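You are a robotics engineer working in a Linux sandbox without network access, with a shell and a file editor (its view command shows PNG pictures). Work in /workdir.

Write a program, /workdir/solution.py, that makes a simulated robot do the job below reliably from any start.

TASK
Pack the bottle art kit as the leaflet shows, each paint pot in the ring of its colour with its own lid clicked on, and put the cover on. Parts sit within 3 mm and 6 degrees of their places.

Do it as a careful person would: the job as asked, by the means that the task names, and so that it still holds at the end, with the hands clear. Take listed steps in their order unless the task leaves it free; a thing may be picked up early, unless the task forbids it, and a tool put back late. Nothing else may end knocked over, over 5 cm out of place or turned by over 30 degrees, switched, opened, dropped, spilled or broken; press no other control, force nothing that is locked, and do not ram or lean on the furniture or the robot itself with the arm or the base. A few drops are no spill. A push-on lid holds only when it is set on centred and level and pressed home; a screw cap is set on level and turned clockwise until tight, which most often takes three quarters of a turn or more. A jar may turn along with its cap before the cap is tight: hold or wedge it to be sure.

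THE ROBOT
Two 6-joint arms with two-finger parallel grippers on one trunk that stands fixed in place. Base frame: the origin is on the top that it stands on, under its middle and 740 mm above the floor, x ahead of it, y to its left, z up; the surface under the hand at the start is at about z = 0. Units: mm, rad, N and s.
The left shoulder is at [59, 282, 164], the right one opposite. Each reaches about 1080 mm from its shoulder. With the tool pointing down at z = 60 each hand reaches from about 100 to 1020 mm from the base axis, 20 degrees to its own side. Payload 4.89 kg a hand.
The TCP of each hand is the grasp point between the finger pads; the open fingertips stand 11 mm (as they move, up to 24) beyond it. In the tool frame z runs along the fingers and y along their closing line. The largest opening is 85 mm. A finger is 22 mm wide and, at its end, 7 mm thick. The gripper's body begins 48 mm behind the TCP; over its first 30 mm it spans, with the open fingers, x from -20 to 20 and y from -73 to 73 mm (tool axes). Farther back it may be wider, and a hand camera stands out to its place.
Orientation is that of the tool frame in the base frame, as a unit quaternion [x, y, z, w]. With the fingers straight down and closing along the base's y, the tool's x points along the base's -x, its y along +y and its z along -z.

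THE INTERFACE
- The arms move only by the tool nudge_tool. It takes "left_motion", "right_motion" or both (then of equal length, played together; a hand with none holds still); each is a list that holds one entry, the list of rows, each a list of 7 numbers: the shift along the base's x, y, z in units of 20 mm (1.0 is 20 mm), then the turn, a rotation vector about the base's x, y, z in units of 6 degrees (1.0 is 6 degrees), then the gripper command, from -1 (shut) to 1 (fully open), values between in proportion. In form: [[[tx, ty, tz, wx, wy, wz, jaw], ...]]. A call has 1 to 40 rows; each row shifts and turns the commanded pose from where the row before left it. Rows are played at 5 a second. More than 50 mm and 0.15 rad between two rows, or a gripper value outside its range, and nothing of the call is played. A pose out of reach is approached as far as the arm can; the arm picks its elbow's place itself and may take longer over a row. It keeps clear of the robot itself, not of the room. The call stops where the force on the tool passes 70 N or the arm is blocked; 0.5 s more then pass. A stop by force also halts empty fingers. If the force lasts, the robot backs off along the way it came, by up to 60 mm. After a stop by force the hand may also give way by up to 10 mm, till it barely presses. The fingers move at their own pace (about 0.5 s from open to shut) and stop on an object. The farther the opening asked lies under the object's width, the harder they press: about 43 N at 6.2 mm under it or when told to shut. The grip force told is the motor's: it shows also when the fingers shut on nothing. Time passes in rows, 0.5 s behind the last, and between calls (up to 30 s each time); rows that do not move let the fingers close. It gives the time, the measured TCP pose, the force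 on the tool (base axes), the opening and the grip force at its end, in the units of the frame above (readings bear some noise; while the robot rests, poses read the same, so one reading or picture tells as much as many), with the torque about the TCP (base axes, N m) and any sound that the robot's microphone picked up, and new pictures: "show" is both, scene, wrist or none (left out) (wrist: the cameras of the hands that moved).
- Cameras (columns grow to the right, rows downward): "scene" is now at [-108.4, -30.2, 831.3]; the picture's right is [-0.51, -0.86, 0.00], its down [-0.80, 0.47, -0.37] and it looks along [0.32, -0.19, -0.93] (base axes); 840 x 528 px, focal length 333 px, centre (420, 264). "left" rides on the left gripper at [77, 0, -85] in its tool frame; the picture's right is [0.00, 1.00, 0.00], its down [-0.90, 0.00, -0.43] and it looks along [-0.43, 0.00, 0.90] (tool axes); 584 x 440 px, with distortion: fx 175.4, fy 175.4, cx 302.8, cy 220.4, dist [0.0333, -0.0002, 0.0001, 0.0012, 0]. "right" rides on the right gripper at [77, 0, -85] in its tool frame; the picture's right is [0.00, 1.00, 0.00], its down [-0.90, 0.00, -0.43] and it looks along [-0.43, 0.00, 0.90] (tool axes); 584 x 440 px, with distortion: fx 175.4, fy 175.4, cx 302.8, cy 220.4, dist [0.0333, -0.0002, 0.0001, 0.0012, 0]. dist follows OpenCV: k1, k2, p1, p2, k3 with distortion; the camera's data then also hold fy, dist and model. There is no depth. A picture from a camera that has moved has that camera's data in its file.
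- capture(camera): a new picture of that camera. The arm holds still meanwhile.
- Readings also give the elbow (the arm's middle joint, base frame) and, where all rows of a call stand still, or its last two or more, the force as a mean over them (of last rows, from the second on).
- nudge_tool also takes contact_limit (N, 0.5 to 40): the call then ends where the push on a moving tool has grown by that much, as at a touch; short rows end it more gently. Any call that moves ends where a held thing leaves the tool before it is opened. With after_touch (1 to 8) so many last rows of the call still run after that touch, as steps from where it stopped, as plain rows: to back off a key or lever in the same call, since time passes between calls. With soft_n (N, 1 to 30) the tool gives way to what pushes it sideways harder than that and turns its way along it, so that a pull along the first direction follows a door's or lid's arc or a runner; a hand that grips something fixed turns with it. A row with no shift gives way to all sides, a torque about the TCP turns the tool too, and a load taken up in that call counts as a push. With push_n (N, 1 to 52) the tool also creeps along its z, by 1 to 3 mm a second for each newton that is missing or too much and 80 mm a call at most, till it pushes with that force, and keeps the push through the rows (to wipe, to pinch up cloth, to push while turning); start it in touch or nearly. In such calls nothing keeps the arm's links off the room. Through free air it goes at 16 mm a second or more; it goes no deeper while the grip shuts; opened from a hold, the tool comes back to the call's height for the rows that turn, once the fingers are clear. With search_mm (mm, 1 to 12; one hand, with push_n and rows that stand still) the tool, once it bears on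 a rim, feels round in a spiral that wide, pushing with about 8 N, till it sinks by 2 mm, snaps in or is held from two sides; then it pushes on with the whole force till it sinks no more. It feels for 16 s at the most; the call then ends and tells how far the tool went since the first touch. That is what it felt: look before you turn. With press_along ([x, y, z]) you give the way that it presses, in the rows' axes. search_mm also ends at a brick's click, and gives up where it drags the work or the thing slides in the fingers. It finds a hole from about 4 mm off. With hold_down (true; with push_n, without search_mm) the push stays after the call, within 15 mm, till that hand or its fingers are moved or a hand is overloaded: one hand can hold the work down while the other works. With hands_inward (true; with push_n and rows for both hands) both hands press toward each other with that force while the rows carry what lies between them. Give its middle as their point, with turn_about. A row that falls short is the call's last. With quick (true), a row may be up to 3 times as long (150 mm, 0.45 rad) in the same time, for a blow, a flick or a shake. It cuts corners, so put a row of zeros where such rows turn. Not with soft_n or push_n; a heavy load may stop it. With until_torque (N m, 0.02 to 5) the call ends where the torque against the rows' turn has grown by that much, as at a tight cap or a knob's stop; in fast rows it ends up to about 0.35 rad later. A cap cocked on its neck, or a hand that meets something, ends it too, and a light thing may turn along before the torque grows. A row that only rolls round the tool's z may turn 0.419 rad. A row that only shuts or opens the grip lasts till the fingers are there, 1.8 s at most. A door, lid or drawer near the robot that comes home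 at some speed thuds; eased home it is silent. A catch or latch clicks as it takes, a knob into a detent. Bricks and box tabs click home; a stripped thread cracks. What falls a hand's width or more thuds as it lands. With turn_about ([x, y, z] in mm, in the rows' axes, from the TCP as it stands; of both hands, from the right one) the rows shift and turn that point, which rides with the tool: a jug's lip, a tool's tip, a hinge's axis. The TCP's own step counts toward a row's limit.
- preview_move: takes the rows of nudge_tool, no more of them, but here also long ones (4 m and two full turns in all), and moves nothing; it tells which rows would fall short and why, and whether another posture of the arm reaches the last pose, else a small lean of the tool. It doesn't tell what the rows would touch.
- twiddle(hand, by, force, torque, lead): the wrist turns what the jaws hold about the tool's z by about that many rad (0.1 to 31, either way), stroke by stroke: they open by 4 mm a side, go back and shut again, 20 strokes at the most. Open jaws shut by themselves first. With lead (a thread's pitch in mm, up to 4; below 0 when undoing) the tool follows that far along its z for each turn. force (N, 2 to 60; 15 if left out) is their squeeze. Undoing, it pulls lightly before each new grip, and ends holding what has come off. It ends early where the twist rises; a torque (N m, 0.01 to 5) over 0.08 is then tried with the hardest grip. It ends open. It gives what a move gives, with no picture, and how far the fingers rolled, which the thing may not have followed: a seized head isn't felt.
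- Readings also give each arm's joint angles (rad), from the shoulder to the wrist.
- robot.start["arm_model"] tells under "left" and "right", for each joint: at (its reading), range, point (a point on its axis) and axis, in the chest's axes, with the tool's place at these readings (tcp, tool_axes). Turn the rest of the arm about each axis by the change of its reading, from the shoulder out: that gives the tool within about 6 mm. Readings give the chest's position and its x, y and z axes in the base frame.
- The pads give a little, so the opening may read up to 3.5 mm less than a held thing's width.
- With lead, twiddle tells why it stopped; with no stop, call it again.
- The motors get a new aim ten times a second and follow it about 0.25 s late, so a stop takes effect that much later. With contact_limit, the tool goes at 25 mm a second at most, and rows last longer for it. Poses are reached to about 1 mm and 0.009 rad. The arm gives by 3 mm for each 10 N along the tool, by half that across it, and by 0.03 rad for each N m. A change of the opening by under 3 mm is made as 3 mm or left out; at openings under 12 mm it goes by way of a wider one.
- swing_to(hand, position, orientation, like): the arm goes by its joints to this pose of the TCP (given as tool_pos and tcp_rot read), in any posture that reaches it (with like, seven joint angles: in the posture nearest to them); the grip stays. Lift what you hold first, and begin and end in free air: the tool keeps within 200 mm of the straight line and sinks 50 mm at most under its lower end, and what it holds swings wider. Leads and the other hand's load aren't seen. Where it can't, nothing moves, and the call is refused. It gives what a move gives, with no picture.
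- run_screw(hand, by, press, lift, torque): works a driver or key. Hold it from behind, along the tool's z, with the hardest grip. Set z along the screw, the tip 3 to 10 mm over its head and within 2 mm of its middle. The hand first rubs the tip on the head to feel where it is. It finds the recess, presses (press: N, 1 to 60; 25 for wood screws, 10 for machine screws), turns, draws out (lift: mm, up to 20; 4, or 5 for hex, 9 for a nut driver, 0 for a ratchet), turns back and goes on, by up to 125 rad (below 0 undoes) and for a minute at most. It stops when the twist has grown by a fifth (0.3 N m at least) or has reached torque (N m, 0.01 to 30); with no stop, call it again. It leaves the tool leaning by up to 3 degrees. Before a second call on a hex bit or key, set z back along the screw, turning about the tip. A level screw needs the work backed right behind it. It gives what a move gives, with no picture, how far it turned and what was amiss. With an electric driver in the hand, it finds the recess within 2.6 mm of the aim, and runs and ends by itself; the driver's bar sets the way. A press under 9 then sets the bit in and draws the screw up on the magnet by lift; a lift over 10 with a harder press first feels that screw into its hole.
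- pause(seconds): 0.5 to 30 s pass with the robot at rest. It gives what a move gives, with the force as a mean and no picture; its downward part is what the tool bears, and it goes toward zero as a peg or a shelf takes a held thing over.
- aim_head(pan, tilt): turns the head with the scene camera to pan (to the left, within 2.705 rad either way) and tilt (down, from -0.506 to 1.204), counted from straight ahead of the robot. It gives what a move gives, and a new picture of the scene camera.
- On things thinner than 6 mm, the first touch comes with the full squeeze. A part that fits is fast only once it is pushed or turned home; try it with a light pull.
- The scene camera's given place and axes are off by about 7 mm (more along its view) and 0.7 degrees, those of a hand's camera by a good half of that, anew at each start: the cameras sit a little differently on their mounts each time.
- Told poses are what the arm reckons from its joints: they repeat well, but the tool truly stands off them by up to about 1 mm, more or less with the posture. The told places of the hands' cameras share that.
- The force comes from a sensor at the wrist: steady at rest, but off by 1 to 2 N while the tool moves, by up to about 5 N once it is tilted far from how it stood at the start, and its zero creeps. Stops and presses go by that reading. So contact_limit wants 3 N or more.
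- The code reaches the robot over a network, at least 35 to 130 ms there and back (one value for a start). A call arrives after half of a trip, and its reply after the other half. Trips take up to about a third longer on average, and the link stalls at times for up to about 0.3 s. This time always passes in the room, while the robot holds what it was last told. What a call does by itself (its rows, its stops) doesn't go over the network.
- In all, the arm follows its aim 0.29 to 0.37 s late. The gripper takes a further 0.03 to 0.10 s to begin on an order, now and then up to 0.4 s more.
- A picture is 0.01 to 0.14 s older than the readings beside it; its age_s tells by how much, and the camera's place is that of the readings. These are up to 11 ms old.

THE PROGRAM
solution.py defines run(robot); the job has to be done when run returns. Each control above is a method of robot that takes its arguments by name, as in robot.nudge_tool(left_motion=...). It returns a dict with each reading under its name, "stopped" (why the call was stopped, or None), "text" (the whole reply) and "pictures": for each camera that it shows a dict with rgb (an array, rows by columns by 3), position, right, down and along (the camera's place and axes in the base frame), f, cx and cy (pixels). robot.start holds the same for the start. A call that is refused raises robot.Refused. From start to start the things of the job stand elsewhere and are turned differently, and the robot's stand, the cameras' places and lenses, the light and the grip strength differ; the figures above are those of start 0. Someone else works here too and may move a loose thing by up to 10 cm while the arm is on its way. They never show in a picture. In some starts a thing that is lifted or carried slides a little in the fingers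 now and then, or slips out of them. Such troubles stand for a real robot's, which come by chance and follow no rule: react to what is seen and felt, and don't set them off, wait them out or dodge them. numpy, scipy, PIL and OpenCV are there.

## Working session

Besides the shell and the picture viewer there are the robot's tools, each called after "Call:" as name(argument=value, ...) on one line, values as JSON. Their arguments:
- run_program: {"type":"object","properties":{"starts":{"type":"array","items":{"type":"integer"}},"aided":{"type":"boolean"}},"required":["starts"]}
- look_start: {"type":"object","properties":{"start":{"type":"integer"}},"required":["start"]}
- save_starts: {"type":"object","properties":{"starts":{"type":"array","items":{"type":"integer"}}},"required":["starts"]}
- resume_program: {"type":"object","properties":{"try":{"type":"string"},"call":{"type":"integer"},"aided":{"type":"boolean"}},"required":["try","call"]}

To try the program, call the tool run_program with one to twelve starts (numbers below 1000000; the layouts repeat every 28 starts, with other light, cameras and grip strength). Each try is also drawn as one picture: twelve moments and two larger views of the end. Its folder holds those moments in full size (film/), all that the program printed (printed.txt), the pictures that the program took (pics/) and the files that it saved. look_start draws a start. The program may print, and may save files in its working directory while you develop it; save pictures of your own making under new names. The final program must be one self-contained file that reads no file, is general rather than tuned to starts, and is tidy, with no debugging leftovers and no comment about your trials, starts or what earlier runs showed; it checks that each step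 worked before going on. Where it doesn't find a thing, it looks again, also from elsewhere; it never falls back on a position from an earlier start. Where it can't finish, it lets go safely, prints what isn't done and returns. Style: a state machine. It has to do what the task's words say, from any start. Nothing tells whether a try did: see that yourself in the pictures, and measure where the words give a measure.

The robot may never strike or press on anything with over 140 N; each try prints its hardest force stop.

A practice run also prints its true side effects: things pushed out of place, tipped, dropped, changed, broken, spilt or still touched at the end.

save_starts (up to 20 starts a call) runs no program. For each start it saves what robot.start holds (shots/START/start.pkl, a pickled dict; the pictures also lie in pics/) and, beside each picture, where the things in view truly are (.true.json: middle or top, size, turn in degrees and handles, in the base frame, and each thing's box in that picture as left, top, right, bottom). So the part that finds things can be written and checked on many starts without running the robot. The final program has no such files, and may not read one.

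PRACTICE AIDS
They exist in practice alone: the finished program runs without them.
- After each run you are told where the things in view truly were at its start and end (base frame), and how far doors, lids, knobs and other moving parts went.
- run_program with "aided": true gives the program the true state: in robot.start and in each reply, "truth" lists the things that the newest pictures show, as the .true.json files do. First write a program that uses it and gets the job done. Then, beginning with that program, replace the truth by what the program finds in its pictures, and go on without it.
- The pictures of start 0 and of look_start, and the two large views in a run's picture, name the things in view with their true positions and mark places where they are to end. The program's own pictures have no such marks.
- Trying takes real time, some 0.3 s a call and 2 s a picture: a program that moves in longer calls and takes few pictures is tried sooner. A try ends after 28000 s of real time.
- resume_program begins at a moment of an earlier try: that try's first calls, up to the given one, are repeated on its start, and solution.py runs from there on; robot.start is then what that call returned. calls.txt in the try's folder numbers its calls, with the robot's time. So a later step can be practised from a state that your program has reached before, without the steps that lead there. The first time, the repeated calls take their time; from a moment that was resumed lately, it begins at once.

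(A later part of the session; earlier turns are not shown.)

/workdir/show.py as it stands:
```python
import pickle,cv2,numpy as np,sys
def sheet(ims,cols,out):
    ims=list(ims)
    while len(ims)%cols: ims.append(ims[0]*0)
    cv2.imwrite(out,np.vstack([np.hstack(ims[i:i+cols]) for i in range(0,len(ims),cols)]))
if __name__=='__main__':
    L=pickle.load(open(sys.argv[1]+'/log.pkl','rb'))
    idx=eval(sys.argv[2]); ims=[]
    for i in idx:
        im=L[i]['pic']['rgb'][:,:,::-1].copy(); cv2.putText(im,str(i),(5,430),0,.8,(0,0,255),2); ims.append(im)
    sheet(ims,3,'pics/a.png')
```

View /workdir/pics/a.png

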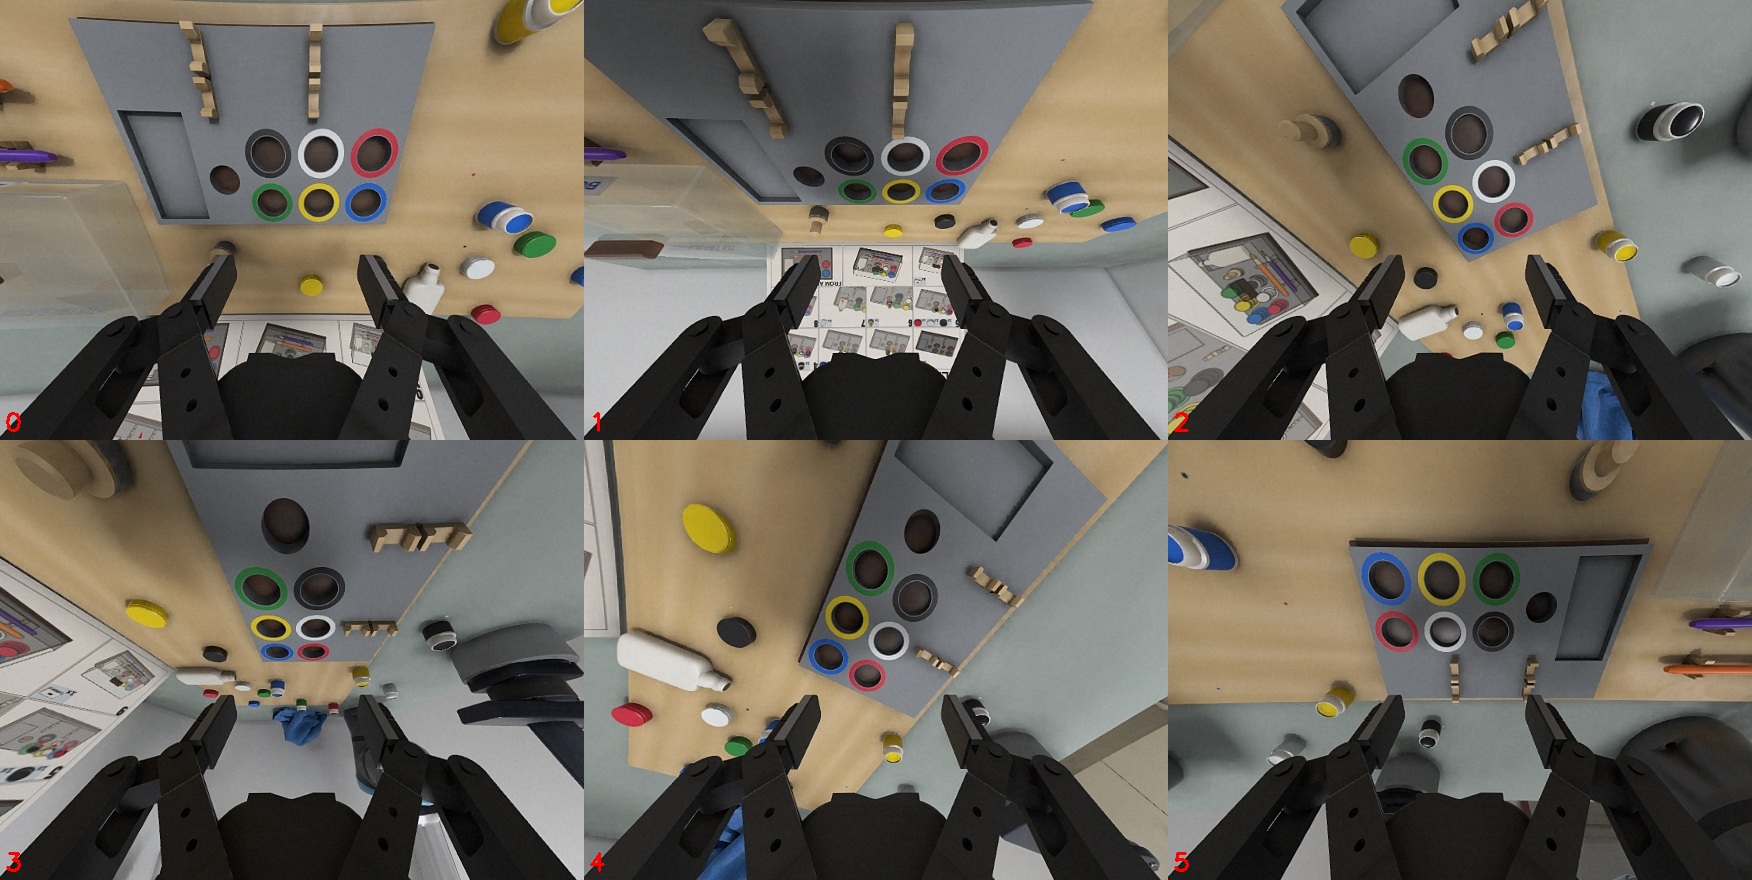

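```bash
mkdir -p /workdir/src && cd /workdir/src && cat > p1_geom.py <<'E'
import itertools

import cv2
import numpy as np
from scipy.ndimage import gaussian_filter1d
from scipy.spatial.transform import Rotation

# ---------------------------------------------------------------------------
# Poses: 4 x 4 matrices, lengths in mm
# ---------------------------------------------------------------------------
X, Y, Z = np.eye(3)
DEG = np.pi / 180


def unit(v):
    return v / np.maximum(np.linalg.norm(v, axis=-1, keepdims=True), 1e-9)


def shift(*v):
    pose = np.eye(4)
    pose[:3, 3] = np.ravel(v)
    return pose


def turn(rotvec):
    pose = np.eye(4)
    pose[:3, :3] = cv2.Rodrigues(np.array(rotvec, float))[0]
    return pose


def rotvec_of(pose):
    return Rotation.from_matrix(pose[..., :3, :3]).as_rotvec()


def inverse(pose):
    return np.linalg.inv(pose)


def carry(pose, points):
    """Points given in the frame `pose` (or in several), in the outer frame."""
    points = np.asarray(points, float)
    if pose.ndim == 2:
        return points @ pose[:3, :3].T + pose[:3, 3]
    return points @ pose[:, :3, :3].transpose(0, 2, 1) + pose[:, None, :3, 3]


def swing(a, b):
    """The smallest turn that takes direction a to direction b."""
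    axis = np.cross(a, b)
    if np.linalg.norm(axis) < 1e-9:
        axis = np.cross(a, X if abs(a[0]) < 0.9 else Y) * 1e-6
    return turn(unit(axis) * angle_between(a, b))


def angle_between(a, b):
    return np.arctan2(np.linalg.norm(np.cross(a, b)), np.dot(a, b))


def tilt_of(pose):
    return angle_between(pose[:3, 2], Z)


def yaw_of(pose):
    return np.arctan2(pose[1, 0], pose[0, 0])


def gap(a, b):
    return np.linalg.norm(a[:3, 3] - b[:3, 3])


def circle(radius, z=0.0, count=40, centre=(0, 0)):
    angle = np.arange(count) * 2 * np.pi / count
    return np.column_stack([centre[0] + radius * np.cos(angle),
                            centre[1] + radius * np.sin(angle), np.full(count, z)])


DOWN = turn(np.pi * Y)      # tool pointing down, its camera toward the robot


class Solid:
    """A box, or with round=True a cylinder along its z: what has to be kept clear of."""

    def __init__(self, pose, half, round=False):
        self.pose, self.half, self.round = pose, np.array(half, float), round

    def at(self, pose):
        return Solid(pose @ self.pose, self.half, self.round)

    def distance(self, points):
        q = np.abs((points - self.pose[:3, 3]) @ self.pose[:3, :3])
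        if self.round:
            q = np.stack([np.hypot(q[..., 0], q[..., 1]), q[..., 2]], -1) - self.half[1:]
        else:
            q = q - self.half
        return np.linalg.norm(np.maximum(q, 0), axis=-1) + np.minimum(q.max(-1), 0)

    def corners(self):
        if self.round:
            local = np.vstack([circle(self.half[0], z, 16) for z in (-self.half[2], self.half[2])])
        else:
            local = np.array(list(itertools.product((-1, 1), repeat=3))) * self.half
        return carry(self.pose, local)

    def skin(self, spacing=25.0):
        """Points spread over the surface."""
        steps = [np.linspace(-h, h, int(2 * h / spacing) + 2) for h in self.half]
        if self.round:
            local = np.vstack([circle(self.half[0], z, 12) for z in steps[2]])
        else:
            local = np.array(list(itertools.product(*steps)))
            local = local[np.isclose(np.abs(local), self.half).sum(1) >= 2]
        return carry(self.pose, local)


def box(low, high):
    low, high = np.array(low, float), np.array(high, float)
    return Solid(shift((low + high) / 2), (high - low) / 2)


def rod(a, b, radius):
    a, b = np.array(a, float), np.array(b, float)
    return Solid(shift((a + b) / 2) @ swing(Z, b - a), (radius, radius, np.linalg.norm(b - a) / 2), True)


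# ---------------------------------------------------------------------------
# The robot: kinematics and shape of the right arm (the left is its mirror image)
# ---------------------------------------------------------------------------
SHOULDER = np.array([60.0, -420.0, 164.0])
UPPER_ARM, FOREARM, WRIST_LINK, HAND_LENGTH = 425.0, 392.0, 100.0, 242.0
UPPER_OFFSET, FOREARM_OFFSET, WRIST_OFFSET = 138.0, 7.0, 134.0
JOINT_LOW = np.array([-2.9, -1.6, 0.25, -1.1, 0.3, -2.98])
JOINT_HIGH = np.array([2.9, 1.9, 2.8, 4.7, 2.84, 2.98])
PARKED = np.array([90, 0, 20, 20, 90, 0]) * DEG
MIRROR = np.diag([1.0, -1.0, 1.0, 1.0])
CAMERA_AT = np.array([77.0, 0.0, -85.0])
FULL_OPENING = 85.0


def arm_frames(q):
    """For rows of joint angles: elbow, first and last wrist point, side axis, wrist link and tool axis."""
    q1, q2, q3, q4, q5 = (q[:, i, None] for i in range(5))
    ahead, side = np.cos(q1) * X + np.sin(q1) * Y, np.cos(q1) * Y - np.sin(q1) * X
    elbow = SHOULDER + UPPER_ARM * (np.sin(q2) * ahead + np.cos(q2) * Z)
    first = elbow + FOREARM_OFFSET * side + FOREARM * (np.sin(q2 + q3) * ahead + np.cos(q2 + q3) * Z)
    pitch = q2 + q3 - q4
    link = np.cos(pitch) * ahead - np.sin(pitch) * Z
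    last = first + (WRIST_OFFSET - FOREARM_OFFSET) * side + WRIST_LINK * link
    axis = np.cos(q5) * side - np.sin(q5) * (np.sin(pitch) * ahead + np.cos(pitch) * Z)
    return elbow, first, last, side, link, axis


def tools_for(q):
    """Forward kinematics."""
    _, _, last, _, link, axis = arm_frames(q)
    x = -np.cos(q[:, 5:]) * link - np.sin(q[:, 5:]) * np.cross(axis, link)
    tools = np.tile(np.eye(4), (len(q), 1, 1))
    tools[:, :3] = np.stack([x, np.cross(axis, x), axis, last + HAND_LENGTH * axis], -1)
    return tools


def joints_for(tools):
    """Inverse kinematics in the elbow-up posture; NaN where a pose is out of reach."""
    x, axis = tools[:, :3, 0], tools[:, :3, 2]
    last = tools[:, :3, 3] - HAND_LENGTH * axis - SHOULDER
    with np.errstate(invalid='ignore'):
        q1 = np.arctan2(last[:, 1], last[:, 0]) - np.arcsin(WRIST_OFFSET / np.hypot(last[:, 0], last[:, 1]))
        ahead = np.outer(np.cos(q1), X) + np.outer(np.sin(q1), Y)
        q5 = np.arccos((axis * np.cross(Z, ahead)).sum(1))
        pitch = np.arctan2(-(axis * ahead).sum(1), -axis[:, 2])
        link = np.cos(pitch)[:, None] * ahead - np.outer(np.sin(pitch), Z)
        first = last - WRIST_LINK * link
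        out, up = (first * ahead).sum(1), first[:, 2]
        q3 = np.arccos((out ** 2 + up ** 2 - UPPER_ARM ** 2 - FOREARM ** 2) / (2 * UPPER_ARM * FOREARM))
    q2 = np.arctan2(out, up) - np.arctan2(FOREARM * np.sin(q3), UPPER_ARM + FOREARM * np.cos(q3))
    q6 = np.arctan2((np.cross(x, link) * axis).sum(1), -(link * x).sum(1))
    return np.column_stack([q1, q2, q3, q2 + q3 - pitch, q5, q6])


def arm_links(q):
    """The links as (start, end, radius), from the shoulder to the flange."""
    elbow, first, last, side, link, axis = arm_frames(q)
    base = np.broadcast_to(SHOULDER, elbow.shape)
    second = last - WRIST_LINK * link
    return [(base, base + 150 * side, 62.0),
            (base + UPPER_OFFSET * side, elbow + UPPER_OFFSET * side, 54.0),
            (elbow, elbow + 150 * side, 62.0),
            (elbow + FOREARM_OFFSET * side, first, 43.0),
            (first - 15 * side, second, 44.0),
            (second - 15 * link, last, 44.0),
            (last - 15 * axis, last + 100 * axis, 44.0)]


def link_balls(links):
    centres = [a[:, None] + np.linspace(0, 1, n)[:, None] * (b - a)[:, None]
               for a, b, _ in links for n in [int(np.nanmax(np.linalg.norm(b - a, axis=1), initial=0) / 35) + 2]]
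    radii = [np.full(c.shape[1], link[2]) for c, link in zip(centres, links)]
    return np.concatenate(centres, 1), np.concatenate(radii)


def distance_to_link(points, link):
    a, b, radius = link
    along, offset = (b - a)[:, None], points - a[:, None]
    share = np.clip((offset * along).sum(-1) / (along ** 2).sum(-1), 0, 1)
    return np.linalg.norm(offset - share[..., None] * along, axis=-1) - radius


def fingertip(opening):
    """How far the fingertips stand beyond the TCP."""
    return float(np.interp(opening, [0, 15, 30, 46, 60, 85], [23.8, 24.2, 23.3, 21.4, 18.9, 11.0]))


def hand_balls(opening):
    """The gripper and its camera as balls (x, y, z, radius) in the tool frame."""
    tip, half = fingertip(opening), opening / 2
    finger = [(x, half + y, tip - back, 0) for x in (-11, -4, 4, 11)
              for y, back in ((0, 0), (7.5, 0), (0, 9), (7.5, 9), (0, 19), (8.5, 19), (14, 30), (23, 41))]
    finger += [(x, half + 25, tip - back, 8) for x in (-7, 7) for back in (51, 68)]
    finger += [(0, 56, -80, 15), (10, 28, -58, 12), (-10, 28, -58, 12)]
    body = [(0, 0, -68, 22), (0, 0, -100, 39), (0, 0, -125, 40), (-34, 0, -119, 23), (85, 0, -97, 23), (55, 0, -118, 18)]
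    return np.array(finger + [(x, -y, z, r) for x, y, z, r in finger] + body, float)


RIGHT_BASE = rod((60, -420, 0), (60, -420, 225), 68)
ROBOT_BODY = [rod((0, 0, 0), (0, 0, 42), 50), rod((0, 0, 0), (0, 0, 100), 30), box((-130, -28, 78), (73, 28, 102)),
              rod((-15, 0, 100), (-83, 0, 390), 27), rod((-83, 0, 390), (-100, 0, 900), 30),
              rod((60, 420, 0), (60, 420, 235), 76)]
ROBOT_BODY += [rod(a[0] * (1, -1, 1), b[0] * (1, -1, 1), r) for a, b, r in arm_links(PARKED[None])]


class Space:
    """Tells how much room the arm, the hand and its load have."""
    ARM_MARGIN = 12.0

    def __init__(self, fixed, loose):
        self.fixed, self.loose = fixed, loose

    def arm_room(self, tools, opening, load=None):
        """Spare room toward the robot itself and the room's fixtures; negative where a pose won't do."""
        q = joints_for(tools)
        room = np.full(len(q), -1e3)
        valid = ((q > JOINT_LOW) & (q < JOINT_HIGH)).all(1)
        if valid.any():
            links = arm_links(q[valid])
            wrist, wrist_radii = link_balls(links[4:])
            hand, hand_radii = self.hand_points(tools[valid], opening)
            arm, arm_radii = link_balls(links[1:])
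            points, radii = np.concatenate([arm, hand], 1), np.concatenate([arm_radii, hand_radii])
            rooms = [(solid.distance(points) - radii).min(1) for solid in self.fixed]
            rooms += [(distance_to_link(hand, link) - hand_radii).min(1) for link in links[:4]]
            rooms += [(distance_to_link(wrist, link) - wrist_radii).min(1) for link in links[:2]]
            rooms += [(RIGHT_BASE.distance(hand) - hand_radii).min(1), (arm[..., 2] - arm_radii).min(1) - 15]
            if load is not None:
                held = carry(tools[valid], load)
                rooms += [solid.distance(held).min(1) + 8 for solid in self.fixed + [RIGHT_BASE]]
                rooms += [distance_to_link(held, link).min(1) + 6 for link in links[:4]]
            room[valid] = np.min(rooms, 0) - self.ARM_MARGIN
        return room

    def hand_room(self, tools, opening, load=None):
        """Distance from the hand and its load to the nearest loose thing or surface."""
        points, radii = self.hand_points(tools, opening)
        if load is not None:
            points, radii = np.concatenate([points, carry(tools, load)], 1), np.append(radii, np.zeros(len(load)))
        middle = (points.max((0, 1)) + points.min((0, 1))) / 2
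        reach = np.linalg.norm(points - middle, axis=-1).max() + 60
        rooms = [(solid.distance(points) - radii).min(1) for solid in self.loose if solid.distance(middle) < reach]
        return np.min(rooms + [np.full(len(tools), 60.0)], 0)

    @staticmethod
    def hand_points(tools, opening):
        balls = hand_balls(opening)
        return carry(tools, balls[:, :3]), balls[:, 3]


def blend(a, b, extra_turns=0):
    """Poses from a to b: straight, turning about the vertical, with the lean carried along in the hand's frame."""
    def split(tool):
        x, y, z, w = Rotation.from_matrix((tool @ DOWN.T)[:3, :3]).as_quat()
        yaw = 2 * np.arctan2(z, w)
        return yaw, rotvec_of(turn(-yaw * Z) @ tool @ DOWN.T)
    (yaw_a, lean_a), (yaw_b, lean_b) = split(a), split(b)
    roll = (yaw_b - yaw_a + np.pi) % (2 * np.pi) - np.pi + 2 * np.pi * extra_turns
    count = int(max(gap(a, b) / 15, np.hypot(roll, np.linalg.norm(lean_b - lean_a)) / 0.06)) + 1
    share = np.linspace(0, 1, count + 1)[:, None]
    tools = np.tile(np.eye(4), (count + 1, 1, 1))
    turned = Rotation.from_rotvec((yaw_a + share * roll) * Z) * Rotation.from_rotvec(lean_a + share * (lean_b - lean_a))
    tools[:, :3, :3] = turned.as_matrix() @ DOWN[:3, :3]
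    tools[:, :3, 3] = a[:3, 3] + share * (b[:3, 3] - a[:3, 3])
    return tools
E
cd /workdir && cat > t_kin.py <<'E'
exec(open('src/p1_geom.py').read())
import pickle
for s in range(28):
    d=pickle.load(open(f'shots/{s}/start.pkl','rb'))
    o=[]
    for h in ['right','left']:
        q=np.delete(d[h+'_joint angles'],2)[None]
        T=tools_for(q)[0]
        M=shift(d[h+'_tool_pos'])@turn(Rotation.from_quat(d[h+'_tcp_rot']).as_rotvec())
        if h=='left': M=MIRROR@M@MIRROR
        o+= [np.round(gap(T,M),1),np.round(np.linalg.norm(rotvec_of(T@inverse(M)))/DEG,1),np.abs(joints_for(M[None])-q).max().round(3),d[h+'_tool_pos'],q[0,[0,5]].round(2)]
    print(s,*o)
E
python3 t_kin.py
```

```text
0 0.6 0.0 0.002 [534.7, -169.0, 273.7] [0.23 0.23] 1.0 0.1 0.001 [594.5, 282.8, 330.5] [0. 0.]
1 0.3 0.1 0.001 [549.8, -109.7, 302.1] [0.33 0.33] 0.4 0.0 0.001 [542.6, 292.0, 317.8] [-0.01 -0.01]
2 0.5 0.1 0.001 [566.5, -209.1, 266.0] [0.15 0.15] 0.3 0.0 0.001 [501.7, 250.9, 274.6] [0.08 0.08]
3 0.5 0.1 0.002 [548.3, -121.1, 286.5] [0.31 0.31] 1.1 0.1 0.002 [581.7, 345.4, 345.1] [-0.11 -0.11]
4 0.4 0.1 0.001 [556.3, -475.8, 259.8] [-0.38 -0.38] 0.1 0.1 0.002 [603.7, 143.0, 306.5] [0.25 0.25]
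5 0.9 0.1 0.001 [545.8, -128.2, 266.0] [0.3 0.3] 0.4 0.1 0.001 [522.4, 380.9, 279.5] [-0.21 -0.21]
6 0.7 0.0 0.001 [544.4, -239.2, 349.9] [0.1 0.1] 0.8 0.1 0.001 [528.0, 190.4, 283.5] [0.2 0.2]
7 0.5 0.0 0.001 [583.2, -225.3, 276.6] [0.11 0.11] 0.3 0.2 0.002 [507.5, 240.2, 324.3] [0.1 0.1]
8 1.1 0.2 0.001 [473.5, 31.2, 274.0] [0.61 0.61] 0.2 0.0 0.001 [485.0, 583.2, 265.3] [-0.66 -0.66]
9 0.4 0.0 0.001 [531.9, -178.9, 304.2] [0.22 0.22] 0.4 0.0 0.001 [490.9, 271.4, 339.4] [0.03 0.03]
10 0.6 0.1 0.001 [516.9, -218.9, 296.1] [0.14 0.14] 0.3 0.0 0.001 [509.0, 236.4, 333.2] [0.11 0.11]
11 0.5 0.1 0.001 [529.3, -185.9, 302.9] [0.2 0.2] 0.4 0.0 0.001 [514.6, 223.9, 340.0] [0.13 0.13]
12 0.6 0.0 0.001 [501.2, -252.1, 284.5] [0.08 0.08] 0.6 0.0 0.001 [535.3, 168.5, 335.2] [0.24 0.24]
13 0.5 0.1 0.001 [547.8, -124.3, 327.3] [0.31 0.31] 0.3 0.0 0.001 [616.9, 389.1, 253.6] [-0.19 -0.19]
14 0.3 0.0 0.001 [555.2, -364.0, 324.8] [-0.16 -0.16] 0.4 0.1 0.001 [524.6, 199.3, 298.5] [0.18 0.18]
15 0.7 0.1 0.001 [538.6, -157.8, 288.6] [0.25 0.25] 0.4 0.0 0.001 [504.8, 245.2, 270.0] [0.09 0.09]
16 0.3 0.1 0.001 [554.8, -86.4, 316.8] [0.37 0.37] 1.0 0.1 0.001 [579.0, 438.4, 279.9] [-0.3 -0.3]
17 1.0 0.1 0.001 [549.1, -117.3, 351.2] [0.32 0.32] 0.6 0.1 0.001 [481.8, 287.8, 258.0] [-0. -0.]
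18 0.9 0.1 0.001 [495.5, -263.2, 267.6] [0.05 0.05] 0.5 0.1 0.001 [506.1, 242.1, 352.5] [0.1 0.1]
19 0.8 0.1 0.002 [503.0, -248.2, 323.5] [0.08 0.08] 0.4 0.1 0.001 [611.3, 241.7, 286.8] [0.08 0.08]
20 0.1 0.0 0.0 [519.1, -316.2, 351.2] [-0.07 -0.07] 0.6 0.1 0.002 [555.2, 81.8, 350.2] [0.37 0.37]
21 0.2 0.1 0.001 [549.4, -113.7, 312.9] [0.32 0.32] 0.4 0.1 0.0 [456.9, 325.7, 305.6] [-0.1 -0.1]
22 0.7 0.1 0.001 [478.5, -401.6, 261.9] [-0.28 -0.28] 0.6 0.1 0.001 [556.6, 70.2, 257.7] [0.39 0.39]
23 0.5 0.1 0.001 [573.9, -383.8, 274.4] [-0.19 -0.19] 0.7 0.1 0.002 [555.4, 75.7, 280.1] [0.38 0.39]
24 0.5 0.1 0.001 [547.3, -263.9, 270.4] [0.04 0.04] 0.6 0.1 0.001 [616.6, 164.8, 266.5] [0.21 0.21]
25 0.5 0.1 0.001 [584.3, -196.5, 356.8] [0.17 0.17] 0.6 0.1 0.002 [559.8, 251.8, 327.1] [0.07 0.07]
26 0.9 0.1 0.002 [602.9, -383.4, 290.2] [-0.18 -0.18] 0.7 0.1 0.001 [529.6, 184.6, 283.6] [0.21 0.21]
27 0.3 0.1 0.002 [542.7, -141.4, 305.7] [0.28 0.28] 0.5 0.0 0.001 [609.9, 431.7, 306.7] [-0.27 -0.27]
```

```bash
cd /workdir && python3 - <<'E'
import pickle,cv2,numpy as np
from show import sheet
L5=pickle.load(open('runs/005_start2/log.pkl','rb'));L6=pickle.load(open('runs/006_start2/log.pkl','rb'));L9=pickle.load(open('runs/009_start2/log.pkl','rb'))
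print([(i,[int(v) for v in l['pic']['position']]) for i,l in enumerate(L9)][12:])
sheet([l['pic']['rgb'][:330,:,::-1] for l in [L5[11],L6[12],L6[9],L9[9],L9[17],L9[18]]],3,'pics/a.png')
E
```

```text
[(12, [350, -217, 188]), (13, [270, -468, 187]), (14, [201, -203, 156]), (15, [201, -203, 141]), (16, [200, -203, 200]), (17, [370, -482, 246]), (18, [262, -204, 245]), (19, [260, -204, 203]), (20, [261, -204, 186]), (21, [260, -204, 240])]
```

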